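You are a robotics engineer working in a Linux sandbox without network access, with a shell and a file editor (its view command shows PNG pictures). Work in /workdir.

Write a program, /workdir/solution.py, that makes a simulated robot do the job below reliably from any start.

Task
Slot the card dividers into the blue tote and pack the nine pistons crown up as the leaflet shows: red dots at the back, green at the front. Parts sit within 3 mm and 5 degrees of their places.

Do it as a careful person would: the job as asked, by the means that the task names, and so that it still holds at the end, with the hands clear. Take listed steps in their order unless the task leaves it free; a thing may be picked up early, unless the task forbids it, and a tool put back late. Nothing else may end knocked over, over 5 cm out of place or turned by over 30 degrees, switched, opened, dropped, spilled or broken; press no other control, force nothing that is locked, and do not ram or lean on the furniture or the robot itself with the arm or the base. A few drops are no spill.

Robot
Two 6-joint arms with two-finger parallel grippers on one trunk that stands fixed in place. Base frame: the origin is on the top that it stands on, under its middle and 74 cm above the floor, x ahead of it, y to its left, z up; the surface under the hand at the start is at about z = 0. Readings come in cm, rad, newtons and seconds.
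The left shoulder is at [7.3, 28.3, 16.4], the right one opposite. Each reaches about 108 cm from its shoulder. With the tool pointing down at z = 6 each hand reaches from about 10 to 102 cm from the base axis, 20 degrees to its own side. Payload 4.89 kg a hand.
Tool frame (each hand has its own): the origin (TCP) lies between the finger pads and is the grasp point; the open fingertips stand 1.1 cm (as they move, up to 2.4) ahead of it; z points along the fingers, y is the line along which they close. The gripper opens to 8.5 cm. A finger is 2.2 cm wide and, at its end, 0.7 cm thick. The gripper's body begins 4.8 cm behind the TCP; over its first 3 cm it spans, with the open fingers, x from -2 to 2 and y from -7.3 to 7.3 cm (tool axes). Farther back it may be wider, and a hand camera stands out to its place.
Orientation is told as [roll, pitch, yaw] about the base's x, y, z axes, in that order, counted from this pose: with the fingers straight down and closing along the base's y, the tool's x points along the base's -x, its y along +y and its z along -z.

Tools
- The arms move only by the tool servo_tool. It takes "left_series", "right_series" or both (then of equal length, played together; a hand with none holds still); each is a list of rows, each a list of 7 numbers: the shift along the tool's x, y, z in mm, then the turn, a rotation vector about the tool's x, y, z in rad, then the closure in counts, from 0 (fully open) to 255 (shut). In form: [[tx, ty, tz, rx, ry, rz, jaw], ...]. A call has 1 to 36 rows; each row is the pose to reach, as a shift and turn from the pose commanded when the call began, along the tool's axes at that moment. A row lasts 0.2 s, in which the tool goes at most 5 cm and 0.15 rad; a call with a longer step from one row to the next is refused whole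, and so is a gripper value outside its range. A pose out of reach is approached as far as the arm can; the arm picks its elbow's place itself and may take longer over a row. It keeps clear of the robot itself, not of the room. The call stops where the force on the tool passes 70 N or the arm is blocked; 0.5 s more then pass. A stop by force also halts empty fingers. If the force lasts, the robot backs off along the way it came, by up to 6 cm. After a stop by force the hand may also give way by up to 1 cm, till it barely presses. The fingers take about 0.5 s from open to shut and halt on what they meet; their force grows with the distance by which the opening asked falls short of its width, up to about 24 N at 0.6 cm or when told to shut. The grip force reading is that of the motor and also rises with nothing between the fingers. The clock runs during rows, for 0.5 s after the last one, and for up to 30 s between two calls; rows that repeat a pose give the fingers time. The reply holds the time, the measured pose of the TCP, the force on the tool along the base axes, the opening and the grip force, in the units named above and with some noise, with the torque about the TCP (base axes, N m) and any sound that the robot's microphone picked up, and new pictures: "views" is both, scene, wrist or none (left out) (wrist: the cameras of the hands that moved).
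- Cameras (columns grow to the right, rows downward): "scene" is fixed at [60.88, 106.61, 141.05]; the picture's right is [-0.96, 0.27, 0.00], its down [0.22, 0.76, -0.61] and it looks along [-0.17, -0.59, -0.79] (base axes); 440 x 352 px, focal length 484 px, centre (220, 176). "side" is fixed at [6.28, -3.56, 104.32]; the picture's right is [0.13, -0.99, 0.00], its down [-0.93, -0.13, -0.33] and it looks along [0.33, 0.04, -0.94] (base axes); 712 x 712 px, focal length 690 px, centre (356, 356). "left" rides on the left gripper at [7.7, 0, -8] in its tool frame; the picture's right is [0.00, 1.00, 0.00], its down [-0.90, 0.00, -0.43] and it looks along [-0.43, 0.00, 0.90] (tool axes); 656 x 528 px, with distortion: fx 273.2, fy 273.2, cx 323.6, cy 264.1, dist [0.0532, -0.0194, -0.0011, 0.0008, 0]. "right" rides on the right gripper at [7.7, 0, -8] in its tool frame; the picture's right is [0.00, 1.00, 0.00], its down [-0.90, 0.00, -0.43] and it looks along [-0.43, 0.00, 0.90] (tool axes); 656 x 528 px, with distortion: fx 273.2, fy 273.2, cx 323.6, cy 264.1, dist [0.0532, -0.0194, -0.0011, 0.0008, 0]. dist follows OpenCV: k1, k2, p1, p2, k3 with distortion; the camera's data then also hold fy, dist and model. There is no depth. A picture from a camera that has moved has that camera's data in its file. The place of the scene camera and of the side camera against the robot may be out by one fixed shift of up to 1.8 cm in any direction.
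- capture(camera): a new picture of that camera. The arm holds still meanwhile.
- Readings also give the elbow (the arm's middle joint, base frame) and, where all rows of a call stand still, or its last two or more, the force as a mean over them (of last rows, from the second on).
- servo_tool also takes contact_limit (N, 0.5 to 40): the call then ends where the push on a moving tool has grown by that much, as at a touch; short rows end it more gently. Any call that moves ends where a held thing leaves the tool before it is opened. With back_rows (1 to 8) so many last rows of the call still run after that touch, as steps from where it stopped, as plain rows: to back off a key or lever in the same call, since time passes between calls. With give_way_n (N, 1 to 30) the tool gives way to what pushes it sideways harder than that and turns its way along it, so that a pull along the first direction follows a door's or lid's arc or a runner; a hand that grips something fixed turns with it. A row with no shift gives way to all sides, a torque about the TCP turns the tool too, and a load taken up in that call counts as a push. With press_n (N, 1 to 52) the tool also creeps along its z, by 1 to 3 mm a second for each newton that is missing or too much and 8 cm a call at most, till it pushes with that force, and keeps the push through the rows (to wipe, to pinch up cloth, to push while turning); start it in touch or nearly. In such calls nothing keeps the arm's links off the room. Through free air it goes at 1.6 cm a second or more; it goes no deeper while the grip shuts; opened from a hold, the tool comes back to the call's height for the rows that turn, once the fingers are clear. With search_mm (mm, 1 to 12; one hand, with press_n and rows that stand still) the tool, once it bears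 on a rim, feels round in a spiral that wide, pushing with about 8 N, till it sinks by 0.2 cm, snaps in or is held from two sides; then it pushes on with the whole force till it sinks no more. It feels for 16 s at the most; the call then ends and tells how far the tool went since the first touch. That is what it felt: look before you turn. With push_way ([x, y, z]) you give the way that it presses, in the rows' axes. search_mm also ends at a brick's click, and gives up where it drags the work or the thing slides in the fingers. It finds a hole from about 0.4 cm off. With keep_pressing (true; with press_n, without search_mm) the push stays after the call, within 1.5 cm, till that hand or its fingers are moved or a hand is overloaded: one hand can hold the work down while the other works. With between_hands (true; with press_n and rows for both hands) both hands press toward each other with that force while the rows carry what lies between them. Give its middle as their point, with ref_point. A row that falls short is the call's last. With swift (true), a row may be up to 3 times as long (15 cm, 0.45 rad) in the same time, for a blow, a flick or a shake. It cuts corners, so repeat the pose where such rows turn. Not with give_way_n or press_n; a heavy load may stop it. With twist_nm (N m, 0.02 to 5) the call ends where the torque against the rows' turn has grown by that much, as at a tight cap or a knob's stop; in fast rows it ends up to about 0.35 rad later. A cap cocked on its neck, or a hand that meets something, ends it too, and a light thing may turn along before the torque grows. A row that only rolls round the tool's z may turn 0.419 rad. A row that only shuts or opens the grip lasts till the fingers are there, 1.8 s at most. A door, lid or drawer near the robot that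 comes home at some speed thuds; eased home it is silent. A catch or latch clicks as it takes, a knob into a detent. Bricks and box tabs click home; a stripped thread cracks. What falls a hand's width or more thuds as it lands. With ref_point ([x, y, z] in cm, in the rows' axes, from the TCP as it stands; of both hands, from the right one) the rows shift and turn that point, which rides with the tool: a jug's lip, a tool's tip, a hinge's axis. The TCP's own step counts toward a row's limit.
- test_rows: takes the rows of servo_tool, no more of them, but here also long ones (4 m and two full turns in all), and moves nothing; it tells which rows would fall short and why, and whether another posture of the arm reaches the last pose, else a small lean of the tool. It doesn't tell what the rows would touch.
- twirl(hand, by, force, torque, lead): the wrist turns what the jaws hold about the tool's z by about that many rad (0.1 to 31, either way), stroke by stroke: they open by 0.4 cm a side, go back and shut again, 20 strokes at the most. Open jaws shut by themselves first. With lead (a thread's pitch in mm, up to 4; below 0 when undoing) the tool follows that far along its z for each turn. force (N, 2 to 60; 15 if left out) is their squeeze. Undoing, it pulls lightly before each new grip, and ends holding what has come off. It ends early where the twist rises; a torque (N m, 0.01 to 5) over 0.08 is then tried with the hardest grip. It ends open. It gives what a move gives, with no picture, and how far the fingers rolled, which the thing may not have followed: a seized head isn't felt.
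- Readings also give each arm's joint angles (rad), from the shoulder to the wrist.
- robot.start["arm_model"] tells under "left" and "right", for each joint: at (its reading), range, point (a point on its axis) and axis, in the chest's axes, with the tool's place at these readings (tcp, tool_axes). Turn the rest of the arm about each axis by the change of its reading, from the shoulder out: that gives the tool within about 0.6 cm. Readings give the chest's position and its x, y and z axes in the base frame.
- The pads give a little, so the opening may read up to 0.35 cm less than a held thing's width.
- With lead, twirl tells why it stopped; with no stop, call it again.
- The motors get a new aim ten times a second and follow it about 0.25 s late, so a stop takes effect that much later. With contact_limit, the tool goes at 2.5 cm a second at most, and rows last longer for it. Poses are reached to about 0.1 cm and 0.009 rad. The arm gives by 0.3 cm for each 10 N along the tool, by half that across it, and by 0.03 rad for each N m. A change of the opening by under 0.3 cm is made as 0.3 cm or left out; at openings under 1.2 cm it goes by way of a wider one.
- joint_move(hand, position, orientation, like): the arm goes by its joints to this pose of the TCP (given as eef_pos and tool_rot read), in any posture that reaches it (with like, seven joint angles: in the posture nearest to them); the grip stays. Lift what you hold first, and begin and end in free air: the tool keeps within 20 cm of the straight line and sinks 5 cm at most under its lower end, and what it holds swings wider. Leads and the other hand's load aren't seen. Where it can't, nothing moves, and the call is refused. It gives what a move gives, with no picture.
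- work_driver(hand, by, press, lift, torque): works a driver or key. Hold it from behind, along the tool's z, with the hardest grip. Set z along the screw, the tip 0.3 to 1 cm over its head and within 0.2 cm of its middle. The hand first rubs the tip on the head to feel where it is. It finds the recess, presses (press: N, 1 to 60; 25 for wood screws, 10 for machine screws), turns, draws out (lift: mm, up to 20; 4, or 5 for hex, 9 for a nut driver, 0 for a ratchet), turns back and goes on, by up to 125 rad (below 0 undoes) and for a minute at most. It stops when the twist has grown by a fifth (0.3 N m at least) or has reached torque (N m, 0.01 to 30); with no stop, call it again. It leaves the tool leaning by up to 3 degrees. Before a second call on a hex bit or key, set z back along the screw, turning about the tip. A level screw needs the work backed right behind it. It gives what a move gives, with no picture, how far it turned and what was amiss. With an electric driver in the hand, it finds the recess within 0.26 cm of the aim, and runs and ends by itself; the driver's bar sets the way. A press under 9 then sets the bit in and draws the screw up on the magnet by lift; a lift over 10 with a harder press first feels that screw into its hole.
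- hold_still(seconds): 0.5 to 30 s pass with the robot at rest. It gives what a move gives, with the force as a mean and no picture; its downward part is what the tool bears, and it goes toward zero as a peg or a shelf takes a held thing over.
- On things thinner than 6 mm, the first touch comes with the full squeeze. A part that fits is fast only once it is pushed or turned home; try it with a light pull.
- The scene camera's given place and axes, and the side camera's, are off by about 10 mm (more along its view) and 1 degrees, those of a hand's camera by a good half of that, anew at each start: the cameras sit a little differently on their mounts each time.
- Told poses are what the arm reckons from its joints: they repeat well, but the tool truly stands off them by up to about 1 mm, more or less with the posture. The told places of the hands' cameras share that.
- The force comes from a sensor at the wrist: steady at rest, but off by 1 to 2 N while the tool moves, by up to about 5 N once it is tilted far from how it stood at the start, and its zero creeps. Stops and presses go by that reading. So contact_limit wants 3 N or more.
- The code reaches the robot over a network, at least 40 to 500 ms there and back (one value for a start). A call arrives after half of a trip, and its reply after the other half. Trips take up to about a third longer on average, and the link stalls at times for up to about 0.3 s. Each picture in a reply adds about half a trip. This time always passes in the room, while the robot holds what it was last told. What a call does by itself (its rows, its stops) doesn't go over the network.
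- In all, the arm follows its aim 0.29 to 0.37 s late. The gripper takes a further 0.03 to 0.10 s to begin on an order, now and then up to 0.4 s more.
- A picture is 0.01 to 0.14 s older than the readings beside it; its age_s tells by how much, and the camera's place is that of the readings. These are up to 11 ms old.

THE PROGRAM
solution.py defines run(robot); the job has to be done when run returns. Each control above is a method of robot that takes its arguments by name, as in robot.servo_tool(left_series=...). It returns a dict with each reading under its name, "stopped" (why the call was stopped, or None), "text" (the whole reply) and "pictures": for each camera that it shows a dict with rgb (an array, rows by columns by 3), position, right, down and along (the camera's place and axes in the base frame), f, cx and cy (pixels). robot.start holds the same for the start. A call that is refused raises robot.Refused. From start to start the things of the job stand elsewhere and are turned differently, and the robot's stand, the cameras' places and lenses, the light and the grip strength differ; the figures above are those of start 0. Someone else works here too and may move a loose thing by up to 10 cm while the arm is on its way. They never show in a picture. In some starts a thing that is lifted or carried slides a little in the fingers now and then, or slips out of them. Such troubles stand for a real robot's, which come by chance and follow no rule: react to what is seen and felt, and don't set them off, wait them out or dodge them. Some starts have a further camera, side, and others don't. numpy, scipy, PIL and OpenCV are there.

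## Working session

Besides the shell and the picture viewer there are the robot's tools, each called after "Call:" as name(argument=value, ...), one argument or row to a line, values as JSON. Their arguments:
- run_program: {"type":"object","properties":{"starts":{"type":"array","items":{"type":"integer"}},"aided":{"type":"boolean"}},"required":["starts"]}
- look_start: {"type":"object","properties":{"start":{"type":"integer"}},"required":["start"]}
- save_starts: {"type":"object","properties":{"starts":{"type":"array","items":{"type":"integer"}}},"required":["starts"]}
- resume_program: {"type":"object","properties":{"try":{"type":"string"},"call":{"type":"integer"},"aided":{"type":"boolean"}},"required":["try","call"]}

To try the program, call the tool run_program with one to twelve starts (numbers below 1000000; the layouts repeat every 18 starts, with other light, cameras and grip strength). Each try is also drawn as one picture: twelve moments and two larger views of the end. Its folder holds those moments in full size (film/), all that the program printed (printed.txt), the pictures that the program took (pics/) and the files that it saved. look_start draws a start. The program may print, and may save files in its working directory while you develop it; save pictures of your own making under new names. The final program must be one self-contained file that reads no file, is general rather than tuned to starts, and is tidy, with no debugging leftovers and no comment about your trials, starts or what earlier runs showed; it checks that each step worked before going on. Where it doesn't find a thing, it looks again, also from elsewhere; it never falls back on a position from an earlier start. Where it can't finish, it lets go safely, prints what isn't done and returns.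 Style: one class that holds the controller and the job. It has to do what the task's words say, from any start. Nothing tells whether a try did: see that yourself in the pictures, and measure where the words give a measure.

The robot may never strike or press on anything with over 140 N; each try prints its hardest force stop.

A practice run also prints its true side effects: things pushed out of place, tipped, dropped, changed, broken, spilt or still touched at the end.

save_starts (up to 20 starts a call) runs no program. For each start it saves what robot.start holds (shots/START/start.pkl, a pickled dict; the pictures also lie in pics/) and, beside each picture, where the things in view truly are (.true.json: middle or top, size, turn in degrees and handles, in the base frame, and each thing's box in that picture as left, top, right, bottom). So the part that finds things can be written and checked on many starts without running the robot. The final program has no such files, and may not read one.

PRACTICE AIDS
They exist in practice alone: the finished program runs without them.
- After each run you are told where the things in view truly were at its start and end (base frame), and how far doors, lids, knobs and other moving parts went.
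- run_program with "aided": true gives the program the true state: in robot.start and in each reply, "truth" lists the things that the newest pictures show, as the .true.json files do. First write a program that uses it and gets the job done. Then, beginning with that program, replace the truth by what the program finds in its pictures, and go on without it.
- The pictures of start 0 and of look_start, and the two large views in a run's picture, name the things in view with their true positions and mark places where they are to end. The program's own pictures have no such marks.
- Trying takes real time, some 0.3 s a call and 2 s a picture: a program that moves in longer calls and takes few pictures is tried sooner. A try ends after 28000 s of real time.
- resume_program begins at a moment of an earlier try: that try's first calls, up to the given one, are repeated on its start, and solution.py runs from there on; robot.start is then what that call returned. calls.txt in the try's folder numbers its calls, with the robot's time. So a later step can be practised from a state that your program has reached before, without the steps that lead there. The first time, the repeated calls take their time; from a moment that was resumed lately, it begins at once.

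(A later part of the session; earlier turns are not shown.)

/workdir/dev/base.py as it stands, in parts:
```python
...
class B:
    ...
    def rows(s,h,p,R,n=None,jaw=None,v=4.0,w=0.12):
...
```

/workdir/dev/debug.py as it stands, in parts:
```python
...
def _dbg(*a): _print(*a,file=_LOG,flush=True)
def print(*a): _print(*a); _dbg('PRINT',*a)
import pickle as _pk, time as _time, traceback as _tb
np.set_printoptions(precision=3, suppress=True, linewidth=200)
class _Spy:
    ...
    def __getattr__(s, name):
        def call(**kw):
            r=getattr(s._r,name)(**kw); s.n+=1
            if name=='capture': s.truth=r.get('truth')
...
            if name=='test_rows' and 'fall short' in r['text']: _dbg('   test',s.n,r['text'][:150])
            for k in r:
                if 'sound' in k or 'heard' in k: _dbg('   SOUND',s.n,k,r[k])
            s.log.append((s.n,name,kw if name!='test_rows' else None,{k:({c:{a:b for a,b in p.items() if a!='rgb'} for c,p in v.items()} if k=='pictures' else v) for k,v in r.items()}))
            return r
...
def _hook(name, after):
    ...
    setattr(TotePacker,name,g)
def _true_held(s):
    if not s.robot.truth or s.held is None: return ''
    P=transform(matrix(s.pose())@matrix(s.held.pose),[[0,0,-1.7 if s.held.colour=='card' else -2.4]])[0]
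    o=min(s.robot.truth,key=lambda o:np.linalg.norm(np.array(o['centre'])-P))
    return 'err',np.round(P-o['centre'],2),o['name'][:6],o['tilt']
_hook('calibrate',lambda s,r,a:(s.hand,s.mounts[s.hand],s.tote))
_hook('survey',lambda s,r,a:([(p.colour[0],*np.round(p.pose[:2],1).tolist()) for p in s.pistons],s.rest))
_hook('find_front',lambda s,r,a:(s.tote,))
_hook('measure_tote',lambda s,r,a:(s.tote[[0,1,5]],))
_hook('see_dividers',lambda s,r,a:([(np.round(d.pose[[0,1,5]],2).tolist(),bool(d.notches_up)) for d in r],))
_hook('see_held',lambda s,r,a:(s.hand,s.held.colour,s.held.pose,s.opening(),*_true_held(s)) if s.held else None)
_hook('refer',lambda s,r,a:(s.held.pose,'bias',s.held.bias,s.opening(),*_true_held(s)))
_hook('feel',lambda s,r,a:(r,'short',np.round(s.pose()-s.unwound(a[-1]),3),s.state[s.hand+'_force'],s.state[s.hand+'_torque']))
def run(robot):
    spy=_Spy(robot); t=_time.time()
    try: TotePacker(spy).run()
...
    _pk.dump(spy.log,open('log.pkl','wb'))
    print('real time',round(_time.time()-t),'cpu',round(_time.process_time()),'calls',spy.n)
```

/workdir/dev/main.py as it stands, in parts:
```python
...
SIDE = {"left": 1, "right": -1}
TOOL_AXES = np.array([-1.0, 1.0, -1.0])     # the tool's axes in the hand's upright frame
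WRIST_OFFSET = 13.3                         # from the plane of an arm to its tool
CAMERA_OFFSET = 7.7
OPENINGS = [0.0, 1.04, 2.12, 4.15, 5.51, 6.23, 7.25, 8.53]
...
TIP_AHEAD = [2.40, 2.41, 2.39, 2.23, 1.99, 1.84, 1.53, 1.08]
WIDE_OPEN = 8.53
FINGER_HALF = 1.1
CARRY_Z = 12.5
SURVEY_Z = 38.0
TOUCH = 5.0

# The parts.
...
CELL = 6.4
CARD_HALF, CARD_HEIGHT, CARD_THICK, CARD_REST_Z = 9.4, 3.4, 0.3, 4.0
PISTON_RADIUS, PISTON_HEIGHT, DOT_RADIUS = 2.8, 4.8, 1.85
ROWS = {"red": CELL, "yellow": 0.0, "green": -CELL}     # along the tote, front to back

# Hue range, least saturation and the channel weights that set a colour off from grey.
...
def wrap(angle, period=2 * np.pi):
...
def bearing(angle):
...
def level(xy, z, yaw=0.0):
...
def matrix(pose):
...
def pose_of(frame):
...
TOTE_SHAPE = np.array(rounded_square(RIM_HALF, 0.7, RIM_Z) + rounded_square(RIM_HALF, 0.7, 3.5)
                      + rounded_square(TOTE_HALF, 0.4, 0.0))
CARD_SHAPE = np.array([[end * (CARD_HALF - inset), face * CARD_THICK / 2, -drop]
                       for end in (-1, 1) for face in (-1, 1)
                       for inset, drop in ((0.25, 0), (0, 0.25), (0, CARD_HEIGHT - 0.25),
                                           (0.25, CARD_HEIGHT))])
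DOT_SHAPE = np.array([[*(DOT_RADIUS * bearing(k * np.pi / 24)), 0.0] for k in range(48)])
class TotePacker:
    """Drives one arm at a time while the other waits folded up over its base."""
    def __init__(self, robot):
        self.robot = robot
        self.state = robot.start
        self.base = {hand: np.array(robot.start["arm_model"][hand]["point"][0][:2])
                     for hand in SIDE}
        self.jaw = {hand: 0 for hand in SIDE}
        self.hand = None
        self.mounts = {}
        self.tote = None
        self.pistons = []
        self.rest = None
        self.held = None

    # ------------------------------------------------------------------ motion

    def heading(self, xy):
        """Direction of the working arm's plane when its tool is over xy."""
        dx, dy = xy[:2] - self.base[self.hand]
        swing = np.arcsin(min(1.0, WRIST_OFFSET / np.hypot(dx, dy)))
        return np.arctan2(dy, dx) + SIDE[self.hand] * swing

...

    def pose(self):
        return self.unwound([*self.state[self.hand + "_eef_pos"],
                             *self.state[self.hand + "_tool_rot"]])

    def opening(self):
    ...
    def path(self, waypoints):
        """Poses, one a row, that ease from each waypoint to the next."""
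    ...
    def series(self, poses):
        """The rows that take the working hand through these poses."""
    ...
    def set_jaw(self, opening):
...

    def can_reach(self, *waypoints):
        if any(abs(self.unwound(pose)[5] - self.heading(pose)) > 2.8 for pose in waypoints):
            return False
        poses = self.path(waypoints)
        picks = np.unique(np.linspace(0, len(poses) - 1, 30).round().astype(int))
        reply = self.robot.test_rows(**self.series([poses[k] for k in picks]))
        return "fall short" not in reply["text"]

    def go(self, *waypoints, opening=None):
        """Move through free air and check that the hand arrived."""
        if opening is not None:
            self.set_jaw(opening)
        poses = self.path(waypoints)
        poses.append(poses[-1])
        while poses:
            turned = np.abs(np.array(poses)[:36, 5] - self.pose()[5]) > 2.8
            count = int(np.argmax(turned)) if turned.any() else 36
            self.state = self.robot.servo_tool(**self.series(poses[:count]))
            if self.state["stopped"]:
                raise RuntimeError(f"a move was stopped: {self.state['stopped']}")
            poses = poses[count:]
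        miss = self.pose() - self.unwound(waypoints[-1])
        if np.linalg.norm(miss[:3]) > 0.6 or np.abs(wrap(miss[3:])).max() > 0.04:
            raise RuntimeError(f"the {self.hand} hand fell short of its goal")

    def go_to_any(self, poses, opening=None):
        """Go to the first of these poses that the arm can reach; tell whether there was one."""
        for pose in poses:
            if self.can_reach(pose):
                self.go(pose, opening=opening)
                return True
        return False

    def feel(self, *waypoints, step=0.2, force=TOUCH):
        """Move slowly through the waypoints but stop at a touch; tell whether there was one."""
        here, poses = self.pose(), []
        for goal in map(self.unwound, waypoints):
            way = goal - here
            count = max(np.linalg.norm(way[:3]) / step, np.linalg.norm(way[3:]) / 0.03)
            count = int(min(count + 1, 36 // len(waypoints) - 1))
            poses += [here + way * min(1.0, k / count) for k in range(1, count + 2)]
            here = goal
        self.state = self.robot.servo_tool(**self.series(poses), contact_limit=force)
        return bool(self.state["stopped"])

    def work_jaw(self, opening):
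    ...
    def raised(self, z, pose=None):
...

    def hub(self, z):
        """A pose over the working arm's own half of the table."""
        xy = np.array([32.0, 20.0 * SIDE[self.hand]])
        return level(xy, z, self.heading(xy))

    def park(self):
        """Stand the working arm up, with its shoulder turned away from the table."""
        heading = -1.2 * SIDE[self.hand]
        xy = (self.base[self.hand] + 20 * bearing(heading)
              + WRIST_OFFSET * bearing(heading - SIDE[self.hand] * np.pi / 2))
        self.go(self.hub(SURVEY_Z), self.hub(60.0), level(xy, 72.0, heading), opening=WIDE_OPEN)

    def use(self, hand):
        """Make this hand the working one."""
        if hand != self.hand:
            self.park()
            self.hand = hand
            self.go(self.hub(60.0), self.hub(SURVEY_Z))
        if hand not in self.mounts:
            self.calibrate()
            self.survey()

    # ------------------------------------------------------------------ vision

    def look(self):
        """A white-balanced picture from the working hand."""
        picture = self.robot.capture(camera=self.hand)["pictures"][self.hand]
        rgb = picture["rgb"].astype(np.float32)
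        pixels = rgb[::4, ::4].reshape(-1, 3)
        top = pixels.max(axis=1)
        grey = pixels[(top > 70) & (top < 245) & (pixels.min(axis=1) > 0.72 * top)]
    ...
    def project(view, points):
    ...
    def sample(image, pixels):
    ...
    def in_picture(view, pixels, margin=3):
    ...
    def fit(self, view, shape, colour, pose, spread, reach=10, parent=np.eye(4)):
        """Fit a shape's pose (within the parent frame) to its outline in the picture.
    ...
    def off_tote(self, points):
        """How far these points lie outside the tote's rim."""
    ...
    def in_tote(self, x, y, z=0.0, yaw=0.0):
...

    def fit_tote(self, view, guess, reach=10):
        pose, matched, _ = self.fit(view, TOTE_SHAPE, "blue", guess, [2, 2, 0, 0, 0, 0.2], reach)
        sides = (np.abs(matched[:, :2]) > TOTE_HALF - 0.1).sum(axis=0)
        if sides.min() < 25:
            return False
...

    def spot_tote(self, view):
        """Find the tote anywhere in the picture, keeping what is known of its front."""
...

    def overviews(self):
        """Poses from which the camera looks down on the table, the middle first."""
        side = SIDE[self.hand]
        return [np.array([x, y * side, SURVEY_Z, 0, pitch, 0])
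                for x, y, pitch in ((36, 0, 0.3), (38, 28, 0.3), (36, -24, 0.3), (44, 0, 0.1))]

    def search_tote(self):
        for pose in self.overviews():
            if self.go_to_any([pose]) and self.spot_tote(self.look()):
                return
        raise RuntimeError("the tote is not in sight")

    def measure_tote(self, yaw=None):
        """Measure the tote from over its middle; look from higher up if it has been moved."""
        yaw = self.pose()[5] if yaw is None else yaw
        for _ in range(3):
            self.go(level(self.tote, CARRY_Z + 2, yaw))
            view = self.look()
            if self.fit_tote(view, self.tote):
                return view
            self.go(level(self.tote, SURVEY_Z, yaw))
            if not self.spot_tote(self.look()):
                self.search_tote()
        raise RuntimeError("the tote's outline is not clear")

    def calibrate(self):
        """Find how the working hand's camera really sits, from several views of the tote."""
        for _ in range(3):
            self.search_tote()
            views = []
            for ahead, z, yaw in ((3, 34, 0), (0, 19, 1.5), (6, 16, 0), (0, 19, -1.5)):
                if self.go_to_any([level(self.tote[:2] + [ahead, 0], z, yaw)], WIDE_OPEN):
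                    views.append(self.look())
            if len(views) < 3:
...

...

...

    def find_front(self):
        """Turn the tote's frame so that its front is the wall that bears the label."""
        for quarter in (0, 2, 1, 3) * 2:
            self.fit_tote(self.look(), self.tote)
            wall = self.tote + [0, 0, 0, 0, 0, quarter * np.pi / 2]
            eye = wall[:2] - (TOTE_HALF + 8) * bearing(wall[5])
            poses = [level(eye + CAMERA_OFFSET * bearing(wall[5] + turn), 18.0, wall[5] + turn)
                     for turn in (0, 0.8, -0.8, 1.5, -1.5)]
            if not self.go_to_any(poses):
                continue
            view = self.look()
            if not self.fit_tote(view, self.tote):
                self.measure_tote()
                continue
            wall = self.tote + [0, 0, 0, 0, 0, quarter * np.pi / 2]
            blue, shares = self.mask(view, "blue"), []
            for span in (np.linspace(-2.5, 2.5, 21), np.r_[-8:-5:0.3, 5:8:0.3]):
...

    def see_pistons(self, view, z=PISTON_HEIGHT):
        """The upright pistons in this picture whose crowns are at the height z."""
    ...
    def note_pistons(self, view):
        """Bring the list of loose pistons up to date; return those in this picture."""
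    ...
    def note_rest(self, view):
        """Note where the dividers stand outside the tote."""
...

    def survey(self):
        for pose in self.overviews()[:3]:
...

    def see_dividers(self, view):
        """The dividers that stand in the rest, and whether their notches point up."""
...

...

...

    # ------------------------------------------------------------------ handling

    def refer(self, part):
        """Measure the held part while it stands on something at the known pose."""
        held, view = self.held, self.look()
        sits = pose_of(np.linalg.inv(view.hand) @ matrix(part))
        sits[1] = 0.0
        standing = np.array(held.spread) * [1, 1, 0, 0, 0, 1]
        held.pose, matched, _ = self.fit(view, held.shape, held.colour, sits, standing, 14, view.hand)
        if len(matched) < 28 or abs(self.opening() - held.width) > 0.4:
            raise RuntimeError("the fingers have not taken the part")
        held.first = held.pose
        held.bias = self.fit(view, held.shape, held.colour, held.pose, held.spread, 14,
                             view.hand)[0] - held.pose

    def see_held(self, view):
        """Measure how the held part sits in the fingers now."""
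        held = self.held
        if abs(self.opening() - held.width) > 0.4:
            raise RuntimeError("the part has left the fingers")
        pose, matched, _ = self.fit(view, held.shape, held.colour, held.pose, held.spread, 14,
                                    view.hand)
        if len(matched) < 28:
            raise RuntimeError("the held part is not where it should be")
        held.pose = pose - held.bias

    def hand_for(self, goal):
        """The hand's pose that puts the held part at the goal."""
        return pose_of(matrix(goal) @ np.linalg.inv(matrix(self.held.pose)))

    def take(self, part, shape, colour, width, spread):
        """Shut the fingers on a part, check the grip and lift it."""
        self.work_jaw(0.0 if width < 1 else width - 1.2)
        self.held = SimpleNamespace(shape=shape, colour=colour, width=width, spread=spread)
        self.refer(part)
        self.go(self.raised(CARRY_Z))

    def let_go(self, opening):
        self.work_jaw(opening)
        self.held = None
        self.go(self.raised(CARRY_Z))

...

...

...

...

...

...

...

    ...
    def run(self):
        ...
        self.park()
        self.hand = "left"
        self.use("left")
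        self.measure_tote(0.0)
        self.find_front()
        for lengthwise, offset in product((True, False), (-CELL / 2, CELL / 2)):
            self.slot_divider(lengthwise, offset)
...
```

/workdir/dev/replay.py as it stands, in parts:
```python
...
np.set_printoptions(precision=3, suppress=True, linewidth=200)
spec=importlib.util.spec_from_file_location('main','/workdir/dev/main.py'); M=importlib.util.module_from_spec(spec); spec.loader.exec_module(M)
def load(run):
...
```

```bash
cd /workdir && cp dev/main.py dev/main_v1.py && python - <<'EOF'
s=open('dev/main.py').read()

s=s.replace('''WRIST_OFFSET = 13.3                         # from the plane of an arm to its tool
''','''SHOULDER_Z, UPPER_ARM, FOREARM, WRIST_LINK = 16.4, 42.5, 39.2, 10.0
WRIST_OFFSET = 13.3                         # from the plane of an arm to its tool
WRIST_BEHIND = 24.2                         # from the tool's origin back to the wrist
ELBOW_HOUSING = np.array(list(product((-6.0, 6.0), (-5.0, 19.5))))      # ahead, inward
ELBOW_OVERHANG = 17.0                       # free room behind the table's near edge
''')
s=s.replace("CARRY_Z = 12.5\n","CARRY_Z = 12.5\nCARD_CARRY_Z = 8.8\n").replace("TOUCH = 5.0\n","TOUCH = 5.0\nATTEMPTS = 8\n")
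s=s.replace("TOTE_HALF, RIM_HALF, RIM_Z, FLOOR_Z = 9.85, 10.15, 3.8, 0.4","TOTE_HALF, WALL_HALF, RIM_HALF, RIM_Z, FLOOR_Z = 9.85, 9.65, 10.15, 3.8, 0.4")
s=s.replace('''        self.hand = None
        self.mounts = {}
''','''        self.hand = "left"
        self.mounts = {}
        # The table's near x and right y: just beyond the arms' feet until more is seen.
        self.edges = self.base["right"] - 10.5
''').replace('''        self.held = None

    # ------------------------------------------------------------------ motion''','''        self.held = None
        self.slotted = []
        self.packed = {}

    # ------------------------------------------------------------------ motion''')

a=s.index("    def heading(self, xy):"); b=s.index("    def pose(self):")
s=s[:a]+'''    def heading(self, xy, hand=None):
        """Direction of an arm's plane when its wrist is over xy."""
        hand = hand or self.hand
        dx, dy = xy[:2] - self.base[hand]
        swing = np.arcsin(min(1.0, WRIST_OFFSET / np.hypot(dx, dy)))
        return np.arctan2(dy, dx) + SIDE[hand] * swing

    def has_room(self, pose, hand=None):
        """Whether the arm spans this pose with its elbow clear of the shelf and the wall."""
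        hand = hand or self.hand
        frame = matrix(pose)
        wrist = frame[:3, 3] + WRIST_BEHIND * frame[:3, 2]
        ahead = bearing(self.heading(wrist, hand))
        leftward = np.array([-ahead[1], ahead[0], 0.0])
        link = np.cross(leftward, frame[:3, 2])
        joint = wrist - WRIST_LINK * link / np.linalg.norm(link) - [*self.base[hand], SHOULDER_Z]
        out, rise = joint[:2] @ ahead, joint[2]
        span = np.hypot(out, rise)
        if not 19.0 < span < UPPER_ARM + FOREARM - 0.7:
            return False
        lift = np.arctan2(rise, out) + np.arccos(
            (UPPER_ARM ** 2 + span ** 2 - FOREARM ** 2) / (2 * UPPER_ARM * span))
        housing = self.base[hand] + (ELBOW_HOUSING + [UPPER_ARM * np.cos(lift), 0]) @ [
            ahead, -SIDE[hand] * leftward[:2]]
        if hand == "left":
            return housing[:, 0].min() > self.edges[0] - ELBOW_OVERHANG
        return housing[:, 1].min() > self.edges[1]

    def unwound(self, pose):
        """The pose with its yaw counted the way the last wrist joint can turn."""
        pose = np.array(pose, float)
        heading = self.heading(pose)
        pose[5] = heading + wrap(pose[5] - heading)
        return pose

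'''+s[b:]

a=s.index("    def can_reach(self"); b=s.index("    def feel(self")
s=s[:a]+'''    def can_reach(self, *waypoints):
        poses = self.path(waypoints)
        if not all(self.has_room(pose) and abs(pose[5] - self.heading(pose)) < 2.9
                   for pose in poses[1:]):
            return False
        picks = np.unique(np.linspace(0, len(poses) - 1, 30).round().astype(int))
        reply = self.robot.test_rows(**self.series([poses[k] for k in picks]))
        return "fall short" not in reply["text"]

    def go(self, *waypoints, opening=None):
        """Move through free air and check that the hand arrived."""
        if opening is not None:
            self.set_jaw(opening)
        poses = self.path(waypoints)
        poses.append(poses[-1])
        while poses:
            turned = np.abs(np.array(poses)[:36, 5] - self.pose()[5]) > 2.8
            count = int(np.argmax(turned)) if turned.any() else 36
            self.state = self.robot.servo_tool(**self.series(poses[:count]))
            if self.state["stopped"]:
                raise RuntimeError(f"a move was stopped: {self.state['stopped']}")
            poses = poses[count:]
        miss = self.pose() - self.unwound(waypoints[-1])
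        if np.linalg.norm(miss[:3]) > 0.6 or np.abs(wrap(miss[3:])).max() > 0.04:
            raise RuntimeError(f"the {self.hand} hand fell short of its goal")

    def go_to_any(self, goals, opening=None):
        """Go to the first of these poses to which the arm has a way; return it, or None."""
        here = self.pose()
        for goal in filter(self.has_room, goals):
            hub = np.r_[self.hub(max(min(here[2], goal[2]), CARRY_Z))[:3], goal[3:]]
            for way in ([goal], [hub, goal]):
                if self.can_reach(*way):
                    self.go(*way, opening=opening)
                    return goal
        return None

    def travel(self, *goals, opening=None):
        goal = self.go_to_any(goals, opening)
        if goal is None:
            raise RuntimeError(f"the {self.hand} arm has no way to {np.round(goals[0][:3])}")
        return goal

'''+s[b:]

a=s.index("    def hub(self"); b=s.index("    # ------------------------------------------------------------------ vision")
s=s[:a]+'''    def hub(self, z):
        """A pose in which the working arm is well stretched out over the table."""
        xy = np.array([43.0, 16.0 * SIDE[self.hand]])
        return level(xy, z, self.heading(xy))

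    def park(self):
        """Stand the working arm up, with its shoulder turned away from the table."""
        heading = -1.2 * SIDE[self.hand]
        xy = (self.base[self.hand] + 22 * bearing(heading)
              + WRIST_OFFSET * bearing(heading - SIDE[self.hand] * np.pi / 2))
        self.travel(self.hub(SURVEY_Z), opening=WIDE_OPEN)
        self.go(self.hub(61.0), level(xy, 70.5, heading))

    def use(self, hand):
        """Make this hand the working one."""
        if hand != self.hand:
            self.park()
            self.hand = hand
            self.go(self.hub(61.0), self.hub(SURVEY_Z))
        if hand not in self.mounts:
            self.calibrate()

    def hand_with_room(self, poses):
        """The working hand if it has room for all of these poses, else the other one."""
        for hand in sorted(SIDE, key=lambda hand: hand != self.hand):
            if all(self.has_room(pose, hand) for pose in poses):
                return hand
        raise RuntimeError(f"neither arm has room at {np.round(poses[0][:3])}")

'''+s[b:]

a=s.index("    def overviews(self"); b=s.index("    def calibrate(self")
s=s[:a]+'''    def overviews(self):
        """Pictures of the table from above, the middle first."""
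        for x, y, pitch in ((38, 0, 0.3), (42, -18, 0.75), (42, -24, 0.2), (42, 28, 0.3)):
            if self.go_to_any([np.array([x + dx, y, SURVEY_Z, 0, pitch, 0])
                               for dx in (0, 6, -6)]) is not None:
                yield self.look()

    def search_tote(self):
        if not any(self.spot_tote(view) for view in self.overviews()):
            raise RuntimeError("the tote is not in sight")

    def view_tote(self, poses):
        """Measure the tote from one of the poses that poses() gives; follow it if it has moved."""
        for _ in range(4):
            goal = self.travel(*poses())
            view = self.look()
            before = self.tote
            if self.fit_tote(view) and np.linalg.norm(self.tote[:2] - before[:2]) < 0.6:
                return view, goal
            if self.tote is before:
                self.go(self.raised(CARRY_Z + 8))
                if not self.spot_tote(self.look()):
                    self.search_tote()
                    self.travel(*(self.raised(CARRY_Z + 8, pose) for pose in poses()))
        raise RuntimeError("the tote's outline is not clear")

    def over_tote(self):
        return [level(self.tote[:2] + [ahead, 0], CARRY_Z + 6) for ahead in (3, 7, 11)]

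'''+s[b:]
s=s.replace('''    def fit_tote(self, view, guess, reach=10):
        pose, matched, _ = self.fit(view, TOTE_SHAPE, "blue", guess, [2, 2, 0, 0, 0, 0.2], reach)
''','''    def fit_tote(self, view):
        pose, matched, _ = self.fit(view, TOTE_SHAPE, "blue", self.tote, [2, 2, 0, 0, 0, 0.2], 14)
''')
s=s.replace('''                if self.go_to_any([level(self.tote[:2] + [ahead, 0], z, yaw)], WIDE_OPEN):
''','''                poses = [level(self.tote[:2] + [ahead + dx, 0], z, yaw) for dx in (0, 4, 8)]
                if self.go_to_any(poses, WIDE_OPEN) is not None:
''')
a=s.index("    def find_front(self"); b=s.index("            blue, shares = self.mask")
s=s[:a]+'''    def find_front(self):
        """Turn the tote's frame so that its front is the wall that bears the label."""
        for quarter in (0, 2, 1, 3) * 2:
            def facing():
                yaw = self.tote[5] + quarter * np.pi / 2
                eye = self.tote[:2] - (TOTE_HALF + 8) * bearing(yaw)
                return [np.array([*(eye + CAMERA_OFFSET * bearing(yaw + turn)), 18.0, 0, pitch,
                                  yaw + turn])
                        for pitch, turn in product((0, -0.25), (0, 0.8, -0.8, 1.5, -1.5))]

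            try:
                view, _ = self.view_tote(facing)
            except RuntimeError:
                continue
            wall = self.tote + [0, 0, 0, 0, 0, quarter * np.pi / 2]
'''+s[b:]

a=s.index("    def survey(self"); b=s.index("    def see_dividers(self")
s=s[:a]+'''    def note_edges(self, view):
        """Note how far bare table is seen behind the stand and to its right."""
        for axis, strip in enumerate((np.arange(-30, -9), np.arange(22, 50))):
            for _ in range(40):
                spots = np.zeros((len(strip), 3))
                spots[:, axis], spots[:, 1 - axis] = self.edges[axis] - 1.0, strip
                pixels = self.project(view, spots)
                bare = self.in_picture(view, pixels) & (self.sample(view.hsv[..., 1], pixels) < 0.055)
                if bare.mean() < 0.6:
                    break
                self.edges[axis] -= 0.5

    def survey(self):
        """Look over the whole table for the tote, the loose pistons and the rest."""
        self.pistons = []
        for view in self.overviews():
            if not self.fit_tote(view) and self.spot_tote(view):
                self.fit_tote(view)
            self.note_edges(view)
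            self.note_pistons(view)
            self.note_rest(view)

'''+s[b:]

a=s.index("    # ------------------------------------------------------------------ handling")
s=s[:a]+'''    # ------------------------------------------------------------------ handling

    def holding(self):
        return self.held is not None and abs(self.opening() - self.held.width) < 0.2

    def fit_held(self, view, spread):
        """The pose in the hand that fits the held part's outline."""
        held = self.held
        pose, matched, _ = self.fit(view, held.shape, held.colour, held.pose, spread, 14, view.hand)
        if not self.holding() or len(matched) < 28:
            raise RuntimeError("the part is not between the fingers as it should be")
        return pose

    def hand_for(self, goal):
        """The hand's pose that puts the held part at the goal."""
        return pose_of(matrix(goal) @ np.linalg.inv(matrix(self.held.pose)))

    def take(self, part, shape, colour, width):
        """Shut the fingers on the part at this pose, and check the grip."""
        self.work_jaw(0.0 if width < 1 else width - 1.2)
        view = self.look()
        sits = pose_of(np.linalg.inv(view.hand) @ matrix(part)) * [1, 0, 1, 1, 1, 1]
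        self.held = SimpleNamespace(pose=sits, shape=shape, colour=colour, width=width, origin=part)
        try:
            self.held.pose = self.fit_held(view, [0.5, 0.1, 0, 0, 0, 0.01 if width < 1 else 0])
        except RuntimeError:
            self.let_go(width + 1.5)
            raise
        return view

    def let_go(self, opening):
        self.work_jaw(opening)
        self.held = None
        self.go(self.raised(CARRY_Z))

    def seat(self, goal):
        """Feel the held part down to the goal; tell whether it got there."""
        seated = self.hand_for(goal)
        for force in (TOUCH, 2 * TOUCH):
            self.feel(seated - [0, 0, 0.4, 0, 0, 0], step=0.15, force=force)
            proud = self.pose()[2] - seated[2]
            if not 0.1 < proud < 0.8:
                break
        return proud < 0.25

    def recover(self):
        """After a mishap: rise clear, with the part if it is still in the fingers."""
        self.state = self.robot.hold_still(seconds=0.5)
        if self.held is not None and not self.holding():
            self.let_go(self.held.width + 1.0)
        self.go(self.raised(CARD_CARRY_Z if self.held and self.held.width < 1 else CARRY_Z))

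    def persist(self, step, *arguments):
        """Try a step of the job until it has worked."""
        for attempt in range(ATTEMPTS):
            try:
                return step(*arguments)
            except RuntimeError as trouble:
                if attempt == ATTEMPTS - 1:
                    raise
                print(f"Trying again: {trouble}.")
                self.recover()

    # ------------------------------------------------------------------ dividers

    def pick_divider(self, notches_up):
        if self.rest is None:
            self.survey()
        if self.rest is None:
            raise RuntimeError("no divider is in sight")
        self.travel(*(level(self.rest[:2] + ahead * bearing(self.rest[5]), 16.0, self.rest[5])
                      for ahead in (2, 5, 8, 11)), opening=WIDE_OPEN)
        dividers = [d.pose for d in self.see_dividers(self.look()) if d.notches_up == notches_up]
        if not dividers:
            self.rest = None
            raise RuntimeError("no divider of that kind is in the rest")
        card = min(dividers, key=self.off_tote)

        def grasp(z):
            return level(card[:2] - bearing(card[5]), z, card[5])

        self.use(self.hand_with_room([grasp(CARRY_Z), grasp(CARD_REST_Z)]))
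        self.travel(grasp(CARD_CARRY_Z), opening=1.8)
        card, matched, _ = self.fit(self.look(), CARD_SHAPE, "card", card,
                                    [0.3, 0.3, 0, 0.02, 0, 0.03], 8)
        if len(matched) < 40 or self.feel(grasp(CARD_REST_Z - 0.3), step=0.3):
            raise RuntimeError("the divider is no longer where it was")
        self.take(card, CARD_SHAPE, "card", CARD_THICK)
        self.go(self.raised(CARD_CARRY_Z))

    def square_divider(self, turn):
        """Stand the held divider on a wall of the tote, so that it sits true in the fingers."""
        def above_walls():
            walls = [self.in_tote(*(WALL_HALF * bearing(turn + side)), RIM_Z + CARD_HEIGHT, turn)
                     for side in (np.pi / 2, -np.pi / 2)]
            for wall in walls:
                wall[5] = self.heading(wall) + wrap(wall[5] - self.heading(wall), np.pi)
            walls.sort(key=lambda wall: np.linalg.norm(wall[:2] - self.pose()[:2]))
            return [self.raised(CARD_CARRY_Z, self.hand_for(wall)) for wall in walls]

        view, above = self.view_tote(above_walls)
        self.held.pose = self.fit_held(view, [0.5, 0.1, 0, 0, 0, 0.01])
        above = min(above_walls(), key=lambda pose: np.linalg.norm(pose - above))
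        touched = self.feel(above - [0, 0, 3.5, 0, 0, 0], step=0.15, force=2 * TOUCH)
        card = pose_of(matrix(self.pose()) @ matrix(self.held.pose))
        if not touched or not self.holding():
            raise RuntimeError("the divider did not come to stand on the tote's wall")
        card[2], card[4] = RIM_Z + CARD_HEIGHT, 0.0
        self.held.pose = pose_of(np.linalg.inv(matrix(self.pose())) @ matrix(card))
        self.go(self.pose() + [0, 0, 0.8, 0, 0, 0])
        return card[5]

    def slanted(self, goal, depth, inward, pitch):
        """The hand's pose with the divider's near lower corner this deep under the rim."""
        corner = np.array([-CARD_HALF, 0, -CARD_HEIGHT, 0, 0, 0])
        shifted = corner + [inward, 0, RIM_Z - FLOOR_Z - depth, 0, pitch, 0]
        return self.hand_for(pose_of(matrix(goal) @ matrix(shifted) @ matrix(-corner)))

    def slot_divider(self, lengthwise, offset):
        """Put one end into its groove, bring the other end down, and push the divider home."""
        if self.held is None:
            self.pick_divider(notches_up=lengthwise)
        turn = 0.0 if lengthwise else np.pi / 2
        yaw = self.square_divider(turn)

        def slot():
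            goal = self.in_tote(*((0.0, offset) if lengthwise else (offset, 0.0)),
                                FLOOR_Z + CARD_HEIGHT, turn)
            goal[5] = yaw + wrap(goal[5] - yaw, np.pi)
            return goal

        view, _ = self.view_tote(lambda: [self.slanted(slot(), -1.0, 0.25, 0.0)])
        self.held.pose = self.fit_held(view, [0.5, 0.1, 0, 0, 0, 0.01])
        goal = slot()
        self.go(self.slanted(goal, -0.5, 0.25, -0.08))
        if (self.feel(self.slanted(goal, 0.8, 0.25, -0.08), self.slanted(goal, 0.8, 0.0, -0.08),
                      self.slanted(goal, 0.8, -0.08, 0.0), force=1.6 * TOUCH)
                or not self.seat(goal - [*(0.04 * bearing(goal[5])), 0, 0, 0, 0])):
            raise RuntimeError("the divider jammed")
        self.let_go(1.6)
        view = self.look()
        self.fit_tote(view)
        found, matched, _ = self.fit(view, CARD_SHAPE, "card", slot(), [0.1, 0.2, 0, 0, 0, 0.02], 6)
        if len(matched) < 30 or np.linalg.norm(found[:2] - slot()[:2]) > 0.3:
            raise RuntimeError("the divider is not in its grooves")
        self.slotted.append((lengthwise, offset))

    # ------------------------------------------------------------------- pistons

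    def grasps(self, piston, hand):
        """Poses in which this hand can take the piston by the top of its flank, the best first."""
        xy = piston.pose[:2]
        others = np.array([p.pose[:2] for p in self.pistons if p is not piston] + [[1e3, 0]])
        posts = np.array([*self.base.values(), [2.0, 0.0]])
        options = []
        for lean, yaw in product((0.0, 0.25, -0.25), np.arange(-np.pi, np.pi, np.pi / 12)):
            fingers = np.array([xy + bearing(yaw) * a + bearing(yaw + np.pi / 2) * b
                                for a in (-FINGER_HALF, FINGER_HALF) for b in (-4.4, 4.4)])
            room = min(np.linalg.norm(fingers[:, None] - others, axis=2).min() - PISTON_RADIUS,
                       self.off_tote(fingers).min() + 0.8)
            bulk = np.array([xy - 9.5 * bearing(yaw), xy + 7.3 * bearing(yaw + np.pi / 2),
                             xy - 7.3 * bearing(yaw + np.pi / 2)])
            berth = min(np.linalg.norm(bulk[:, None] - posts, axis=2).min(),
                        bulk[:, 1].min() - self.edges[1] + 8.0)
            cost = (abs(wrap(yaw - self.heading(self.tote, hand))) * 0.3 - min(room, 2.0)
                    - 0.5 * min(berth, 14.0) + 40 * abs(lean))
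            tips = level(xy, piston.pose[2] - 1.2 + FINGER_HALF * abs(lean), yaw)
            tips[4] = lean
            ahead = np.interp(2 * PISTON_RADIUS, OPENINGS, TIP_AHEAD)
            grasp = pose_of(matrix(tips) @ matrix(level((0, 0), ahead)))
            if (room > 0.3 and abs(wrap(yaw - self.heading(xy, hand))) < 2.7
                    and self.has_room(grasp, hand) and self.has_room(self.raised(CARRY_Z, grasp), hand)):
                options.append((cost, grasp))
        return [pose for _, pose in sorted(options, key=lambda option: option[0])]

    def pick_piston(self, colour):
        if not any(p.colour == colour for p in self.pistons):
            self.survey()
        options = [(piston, hand, self.grasps(piston, hand))
                   for piston in self.pistons if piston.colour == colour for hand in SIDE]
        options = [option for option in options if option[2]]
        if not options:
            self.pistons = []
            raise RuntimeError(f"no {colour} piston stands where a hand can take it")
        piston, hand, grasps = min(options, key=lambda option: (
            abs(option[2][0][4]) > 0.1, option[1] != self.hand, self.off_tote(option[0].pose)))
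        self.use(hand)
        self.pistons = [p for p in self.pistons if p is not piston]
        above = self.travel(*(self.raised(CARRY_Z, grasp) for grasp in grasps), opening=7.2)
        seen = [p for p in self.note_pistons(self.look()) if p.colour == colour
                and np.linalg.norm(p.pose[:2] - piston.pose[:2]) < 1]
        if not seen:
            raise RuntimeError(f"the {colour} piston is no longer where it was")
        grasp = min(grasps, key=lambda grasp: np.linalg.norm(self.raised(CARRY_Z, grasp) - above))
        grasp[:2] += seen[0].pose[:2] - piston.pose[:2]
        if self.feel(grasp, step=0.4):
            raise RuntimeError("a finger met something on its way down")
        view = self.take(level(seen[0].pose, PISTON_HEIGHT, grasp[5]), DOT_SHAPE, colour,
                         2 * PISTON_RADIUS)
        self.pistons = [p for p in self.pistons if p is not seen[0]]
        self.held.bias = self.fit_held(view, DOT_PLAY) - self.held.pose
        self.go(self.raised(CARRY_Z))

    def note_packed(self, view):
        """Note the pistons that stand in their cells in this picture."""
        for piston in self.see_pistons(view, FLOOR_Z + PISTON_HEIGHT):
            for cell in CELLS:
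                if np.linalg.norm(piston.pose[:2] - self.in_tote(*cell)[:2]) < 0.4:
                    self.packed[cell] = piston.colour

    def pack_piston(self, colour):
        if self.held is None:
            self.pick_piston(colour)
        free = [cell for cell in CELLS if cell[0] == ROWS[colour] and cell not in self.packed]
        free.sort(key=lambda cell: -np.linalg.norm(self.in_tote(*cell)[:2] - self.held.origin[:2]))

        def places():
            goals = [self.in_tote(*cell, FLOOR_Z + PISTON_HEIGHT, np.pi / 4) for cell in free]
            for goal in goals:
                goal[5] = self.heading(goal) + wrap(goal[5] - self.heading(goal), np.pi / 2)
            return goals

        view, above = self.view_tote(
            lambda: [self.raised(CARRY_Z, self.hand_for(goal)) for goal in places()])
        self.held.pose = self.fit_held(view, DOT_PLAY) - self.held.bias
        cell, goal = min(zip(free, places()), key=lambda pair: np.linalg.norm(pair[1][:2] - above[:2]))
        self.go(self.hand_for(goal) + [0, 0, RIM_Z - FLOOR_Z + 1.8, 0, 0, 0])
        if not self.seat(goal):
            raise RuntimeError("the piston jammed")
        self.let_go(6.5)
        view = self.look()
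        self.fit_tote(view)
        self.note_packed(view)
        if self.packed.get(cell) != colour:
            raise RuntimeError("the piston is not in its cell")

    # ----------------------------------------------------------------------- job

    def prepare(self):
        for self.hand in SIDE:
            self.go(self.raised(SURVEY_Z))
        self.park()
        self.hand = "left"
        self.persist(self.calibrate)
        self.survey()
        self.persist(self.find_front)

    def run(self):
        self.prepare()
        for slot in SLOTS:
            self.persist(self.slot_divider, *slot)
        for colour in ROWS:
            for _ in range(3):
                self.persist(self.pack_piston, colour)
        self.travel(self.hub(SURVEY_Z))


def run(robot):
    TotePacker(robot).run()
'''
s=s.replace('''ROWS = {"red": CELL, "yellow": 0.0, "green": -CELL}     # along the tote, front to back
''','''DOT_PLAY = [0.5, 0.1, 0.3, 0.005, 0.05, 0]              # how far a held piston may shift

# The leaflet's order: two dividers from front to back, two across, then the rows.
SLOTS = list(product((True, False), (-CELL / 2, CELL / 2)))
ROWS = {"red": CELL, "yellow": 0.0, "green": -CELL}     # along the tote, front to back
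CELLS = list(product(ROWS.values(), (-CELL, 0.0, CELL)))
''')
open('dev/main.py','w').write(s)

d=open('dev/debug.py').read()
d=d[:d.index("_hook('calibrate'")]+'''_hook('calibrate',lambda s,r,a:(s.hand,s.mounts[s.hand],s.tote))
_hook('survey',lambda s,r,a:([(p.colour[0],*np.round(p.pose[:2],1).tolist()) for p in s.pistons],s.rest,s.edges))
_hook('find_front',lambda s,r,a:(s.tote,))
_hook('use',lambda s,r,a:None)
_hook('park',lambda s,r,a:(s.hand,))
_hook('view_tote',lambda s,r,a:(s.tote[[0,1,5]],))
_hook('square_divider',lambda s,r,a:(s.held.pose,))
_hook('see_dividers',lambda s,r,a:([(np.round(d.pose[[0,1,5]],2).tolist(),bool(d.notches_up)) for d in r],))
_hook('fit_held',lambda s,r,a:(s.hand,s.held.colour,r,s.opening(),*_true_held(s,r)))
_hook('feel',lambda s,r,a:(r,'short',np.round(s.pose()-s.unwound(a[-1]),3),s.state[s.hand+'_force']))
def _odd(s):
    return [(t['name'][:6],t['centre'],t['yaw'],t['tilt'],t['foot_top_z']) for t in (s.robot.truth or []) if ('card' in t['name'] or 'dot' in t['name']) and (min(t['tilt'],180-t['tilt'])>3 or t['foot_top_z'][0]>0.7 or ('dot' in t['name'] and t['tilt']>3))]
_hook('look',lambda s,r,a:('ODD',_odd(s)) if s.held is None and _odd(s) and _odd(s)!=s.__dict__.get('_o') and not s.__dict__.update(_o=_odd(s)) else None)
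def run(robot):
    spy=_Spy(robot); t=_time.time()
    try: TotePacker(spy).run()
    except Exception: _dbg(_tb.format_exc()); _print(_tb.format_exc()[-120:])
    _pk.dump(spy.log,open('log.pkl','wb'))
    hard=[l for x in spy.log for l in x[3].get('text','').split('\\n') if 'hardest' in l][-1:]
    print('real time',round(_time.time()-t),'cpu',round(_time.process_time()),'calls',spy.n,hard)
'''
d=d.replace("def _true_held(s):","def _true_held(s,pose):").replace("matrix(s.held.pose),[[0,0","matrix(pose),[[0,0")
d=d.replace("def print(*a): _print(*a); _dbg('PRINT',*a)","def print(*a):\n    _dbg('PRINT',*a)\n    if not str(a[0]).startswith('Trying'): _print(*a)")
d=d.replace("if r.get('stopped') and 'contact_limit' not in kw: _dbg('   !!',s.n,name,r['stopped'])","if r.get('stopped') and 'as was asked' not in r['stopped']: _dbg('   !!',s.n,name,r['stopped'][:70],r['left_eef_pos'],r['right_eef_pos'])")
open('dev/debug.py','w').write(d)
EOF
cat dev/main.py dev/debug.py > solution.py
cd dev && cat > t11.py <<'EOF'
from replay import *
start=pickle.load(open('/workdir/shots/0/start.pkl','rb'))
P=M.TotePacker(NS(start=start))
for h in M.SIDE:
    P.hand=h
    heading=-1.2*M.SIDE[h]; xy=(P.base[h]+22*M.bearing(heading)+13.3*M.bearing(heading-M.SIDE[h]*np.pi/2))
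    print(h,[int(P.has_room(p)) for p in P.path([P.raised(38),P.hub(38),P.hub(61),M.level(xy,70.5,heading)])])
for h in M.SIDE:
  print(h)
  for y in range(60,-61,-10): print('%4d '%y+''.join('#' if P.has_room(M.level((x,y),12.5),h) and P.has_room(M.level((x,y),5.5),h) else '.' for x in range(8,62,2)))
EOF
python t11.py
```

```text
left [1, 1, 1, 1, 1, 1, 1, 1, 1, 1, 1, 1, 1, 1, 1, 1, 1, 1, 1, 1, 1, 1, 1, 1, 1, 1, 1, 1, 1, 1, 1, 1, 1, 1, 1, 1, 1, 1, 1, 1, 1, 1, 1, 1]
right [1, 1, 1, 1, 1, 1, 1, 1, 1, 1, 1, 1, 1, 1, 1, 1, 1, 1, 1, 1, 1, 1, 1, 1, 1, 1, 1, 1, 1, 1, 0, 0, 0, 0, 0, 0, 0, 0, 0, 0]
left
  60 ..........#################
  50 ............###############
  40 .............##############
  30 ............###############
  20 ..........#################
  10 ###########################
   0 ###########################
 -10 ###########################
 -20 ###########################
 -30 ##########################.
 -40 #################..........
 -50 ...........................
 -60 ...........................
right
  60 ...........................
  50 ...........................
  40 #################..........
  30 ##########################.
  20 ###########################
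  10 ###########################
   0 ###########################
 -10 ...........################
 -20 ............###############
 -30 ............###############
 -40 .............##############
 -50 ............##########.....
 -60 ..........#########........
```

```bash
cd /workdir && sed -i 's/self.base\[self.hand\] + 22 \* bearing(heading)/self.base[self.hand] + 20 * bearing(heading)/; s/level(xy, 70.5, heading)/level(xy, 72.0, heading)/; s/self.hub(61.0)/self.hub(62.0)/g' dev/main.py && cd dev && sed -i 's/+22\*/+20*/; s/70.5/72/; s/hub(61)/hub(62)/' t11.py && python t11.py | head -2 && cd .. && cat dev/main.py dev/debug.py > solution.py
```

```text
left [1, 1, 1, 1, 1, 1, 1, 1, 1, 1, 1, 1, 1, 1, 1, 1, 1, 1, 1, 1, 1, 1, 1, 1, 1, 1, 1, 1, 1, 1, 1, 1, 1, 1, 1, 1, 1, 1, 1, 1, 1, 1, 1, 1, 1]
right [1, 1, 1, 1, 1, 1, 1, 1, 1, 1, 1, 1, 1, 1, 1, 1, 1, 1, 1, 1, 1, 1, 1, 1, 1, 1, 1, 1, 1, 1, 1, 1, 0, 0, 0, 0, 0, 1, 1, 1, 1]
```

Call:
run_program(
  starts=[8,5],
  aided=true,
)

```text
start 8: the program ran to its end; ended at 691 s after 362 calls; force stops 0; side effects: tote yellow2 is still touched; picture: runs/011_start8/film.png
truly, at the start (base frame, cm): blue piston tote middle [20.4, 9.4, 1.9], turned -86.0 degrees; card divider middle [24.7, 35.9, 2.3], turned -90.0 degrees; card divider middle [24.7, 32.3, 2.3], turned -90.0 degrees; card divider middle [24.7, 28.7, 2.3], turned -90.0 degrees; card divider middle [24.7, 25.1, 2.3], turned -90.0 degrees; red-dot piston middle [16.9, -5.6, 2.4], turned -177.0 degrees; red-dot piston middle [40.7, 36.9, 2.4], turned -15.0 degrees; red-dot piston middle [11.4, -26.6, 2.4], turned -9.0 degrees; yellow-dot piston middle [26.7, -16.5, 2.4], turned 51.0 degrees; yellow-dot piston middle [35.9,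 0.6, 2.4], turned 89.0 degrees; yellow-dot piston middle [20.6, 45.8, 2.4], turned 143.0 degrees; green-dot piston middle [26.9, -6.9, 2.4], turned 154.0 degrees; green-dot piston middle [36.4, -22.2, 2.4], turned -97.0 degrees; green-dot piston middle [8.5, -11.5, 2.4], turned -93.0 degrees; tote leaflet middle [52.0, -1.2, 13.3], turned -90.0 degrees; divider rest middle [24.7, 30.5, 1.0], turned -90.0 degrees
truly, at the end (base frame, cm): blue piston tote middle [20.3, 9.4, 1.9], turned -86.0 degrees; card divider middle [23.5, 9.7, 2.1], turned 4.0 degrees; card divider middle [17.2, 9.2, 2.1], turned 4.0 degrees; card divider middle [20.1, 12.6, 2.1], turned -86.0 degrees; card divider middle [20.6, 6.3, 2.1], turned -86.0 degrees; red-dot piston middle [26.1, 16.4, 2.8], turned -143.0 degrees; red-dot piston middle [27.1, 3.4, 2.8], turned -15.0 degrees; red-dot piston middle [26.7, 9.9, 2.8], turned 40.0 degrees; yellow-dot piston middle [20.4, 9.4, 2.8], turned 55.0 degrees; yellow-dot piston middle [19.9, 15.8, 2.8], turned 93.0 degrees; yellow-dot piston middle [20.7, 3.4, 6.2], turned 27.0 degrees; green-dot piston middle [26.9, -6.9, 2.4], turned 154.0 degrees; green-dot piston middle [36.4, -22.2, 2.4], turned -97.0 degrees; green-dot piston middle [8.5, -11.5, 2.4], turned -93.0 degrees; divider rest middle [24.7, 30.0, 1.0], turned -91.0 degrees; tote leaflet middle [52.0, -1.2, 13.3], turned -90.0 degrees
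ile "solution.py", line 851, in pack_piston
    raise RuntimeError("the piston jammed")
RuntimeError: the piston jammed

real time 342 cpu 13 calls 362 []

start 5: the program ran to its end; ended at 557 s after 318 calls; force stops 0; side effects: none; picture: runs/011_start5/film.png
truly, at the start (base frame, cm): blue piston tote middle [28.6, 0.3, 1.9], turned -93.0 degrees; card divider middle [34.7, 25.9, 2.3], turned -90.0 degrees; card divider middle [34.7, 22.3, 2.3], turned -90.0 degrees; card divider middle [34.7, 18.7, 2.3], turned -90.0 degrees; card divider middle [34.7, 15.1, 2.3], turned -90.0 degrees; red-dot piston middle [20.0, -18.0, 2.4], turned -90.0 degrees; red-dot piston middle [45.6, 34.5, 2.4], turned -30.0 degrees; red-dot piston middle [22.3, -35.8, 2.4], turned -172.0 degrees; yellow-dot piston middle [36.7, -26.5, 2.4], turned 51.0 degrees; yellow-dot piston middle [46.3, -22.9, 2.4], turned 75.0 degrees; yellow-dot piston middle [20.1, 35.3, 2.4], turned 123.0 degrees; green-dot piston middle [36.6, -16.9, 2.4], turned 171.0 degrees; green-dot piston middle [46.9, -35.6, 2.4], turned -170.0 degrees; green-dot piston middle [20.0, -25.6, 2.4], turned -79.0 degrees; tote leaflet middle [62.1, -2.8, 13.3], turned -91.0 degrees; divider rest middle [34.7, 20.5, 1.0], turned -90.0 degrees
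truly, at the end (base frame, cm): blue piston tote middle [28.4, 0.5, 1.9], turned -93.0 degrees; card divider middle [31.5, 0.3, 2.1], turned 177.0 degrees; card divider middle [25.1, 0.7, 2.1], turned 177.0 degrees; card divider middle [28.5, 3.7, 2.1], turned -93.0 degrees; card divider middle [28.2, -2.7, 2.1], turned -93.0 degrees; red-dot piston middle [35.1, 6.6, 2.8], turned -78.0 degrees; red-dot piston middle [34.4, -6.1, 2.8], turned -33.0 degrees; red-dot piston middle [34.7, 0.3, 2.8], turned -100.0 degrees; yellow-dot piston middle [28.3, 0.6, 2.8], turned 49.0 degrees; yellow-dot piston middle [28.6, 7.0, 2.8], turned 72.0 degrees; yellow-dot piston middle [28.0, -5.8, 2.8], turned 139.0 degrees; green-dot piston middle [22.3, 7.2, 2.8], turned 168.0 degrees; green-dot piston middle [22.0, 0.9, 2.8], turned -172.0 degrees; green-dot piston middle [21.6, -5.5, 2.8], turned -82.0 degrees; divider rest middle [34.7, 20.9, 1.0], turned -89.0 degrees; tote leaflet middle [62.1, -2.8, 13.3], turned -91.0 degrees
real time 297 cpu 13 calls 318 []
```

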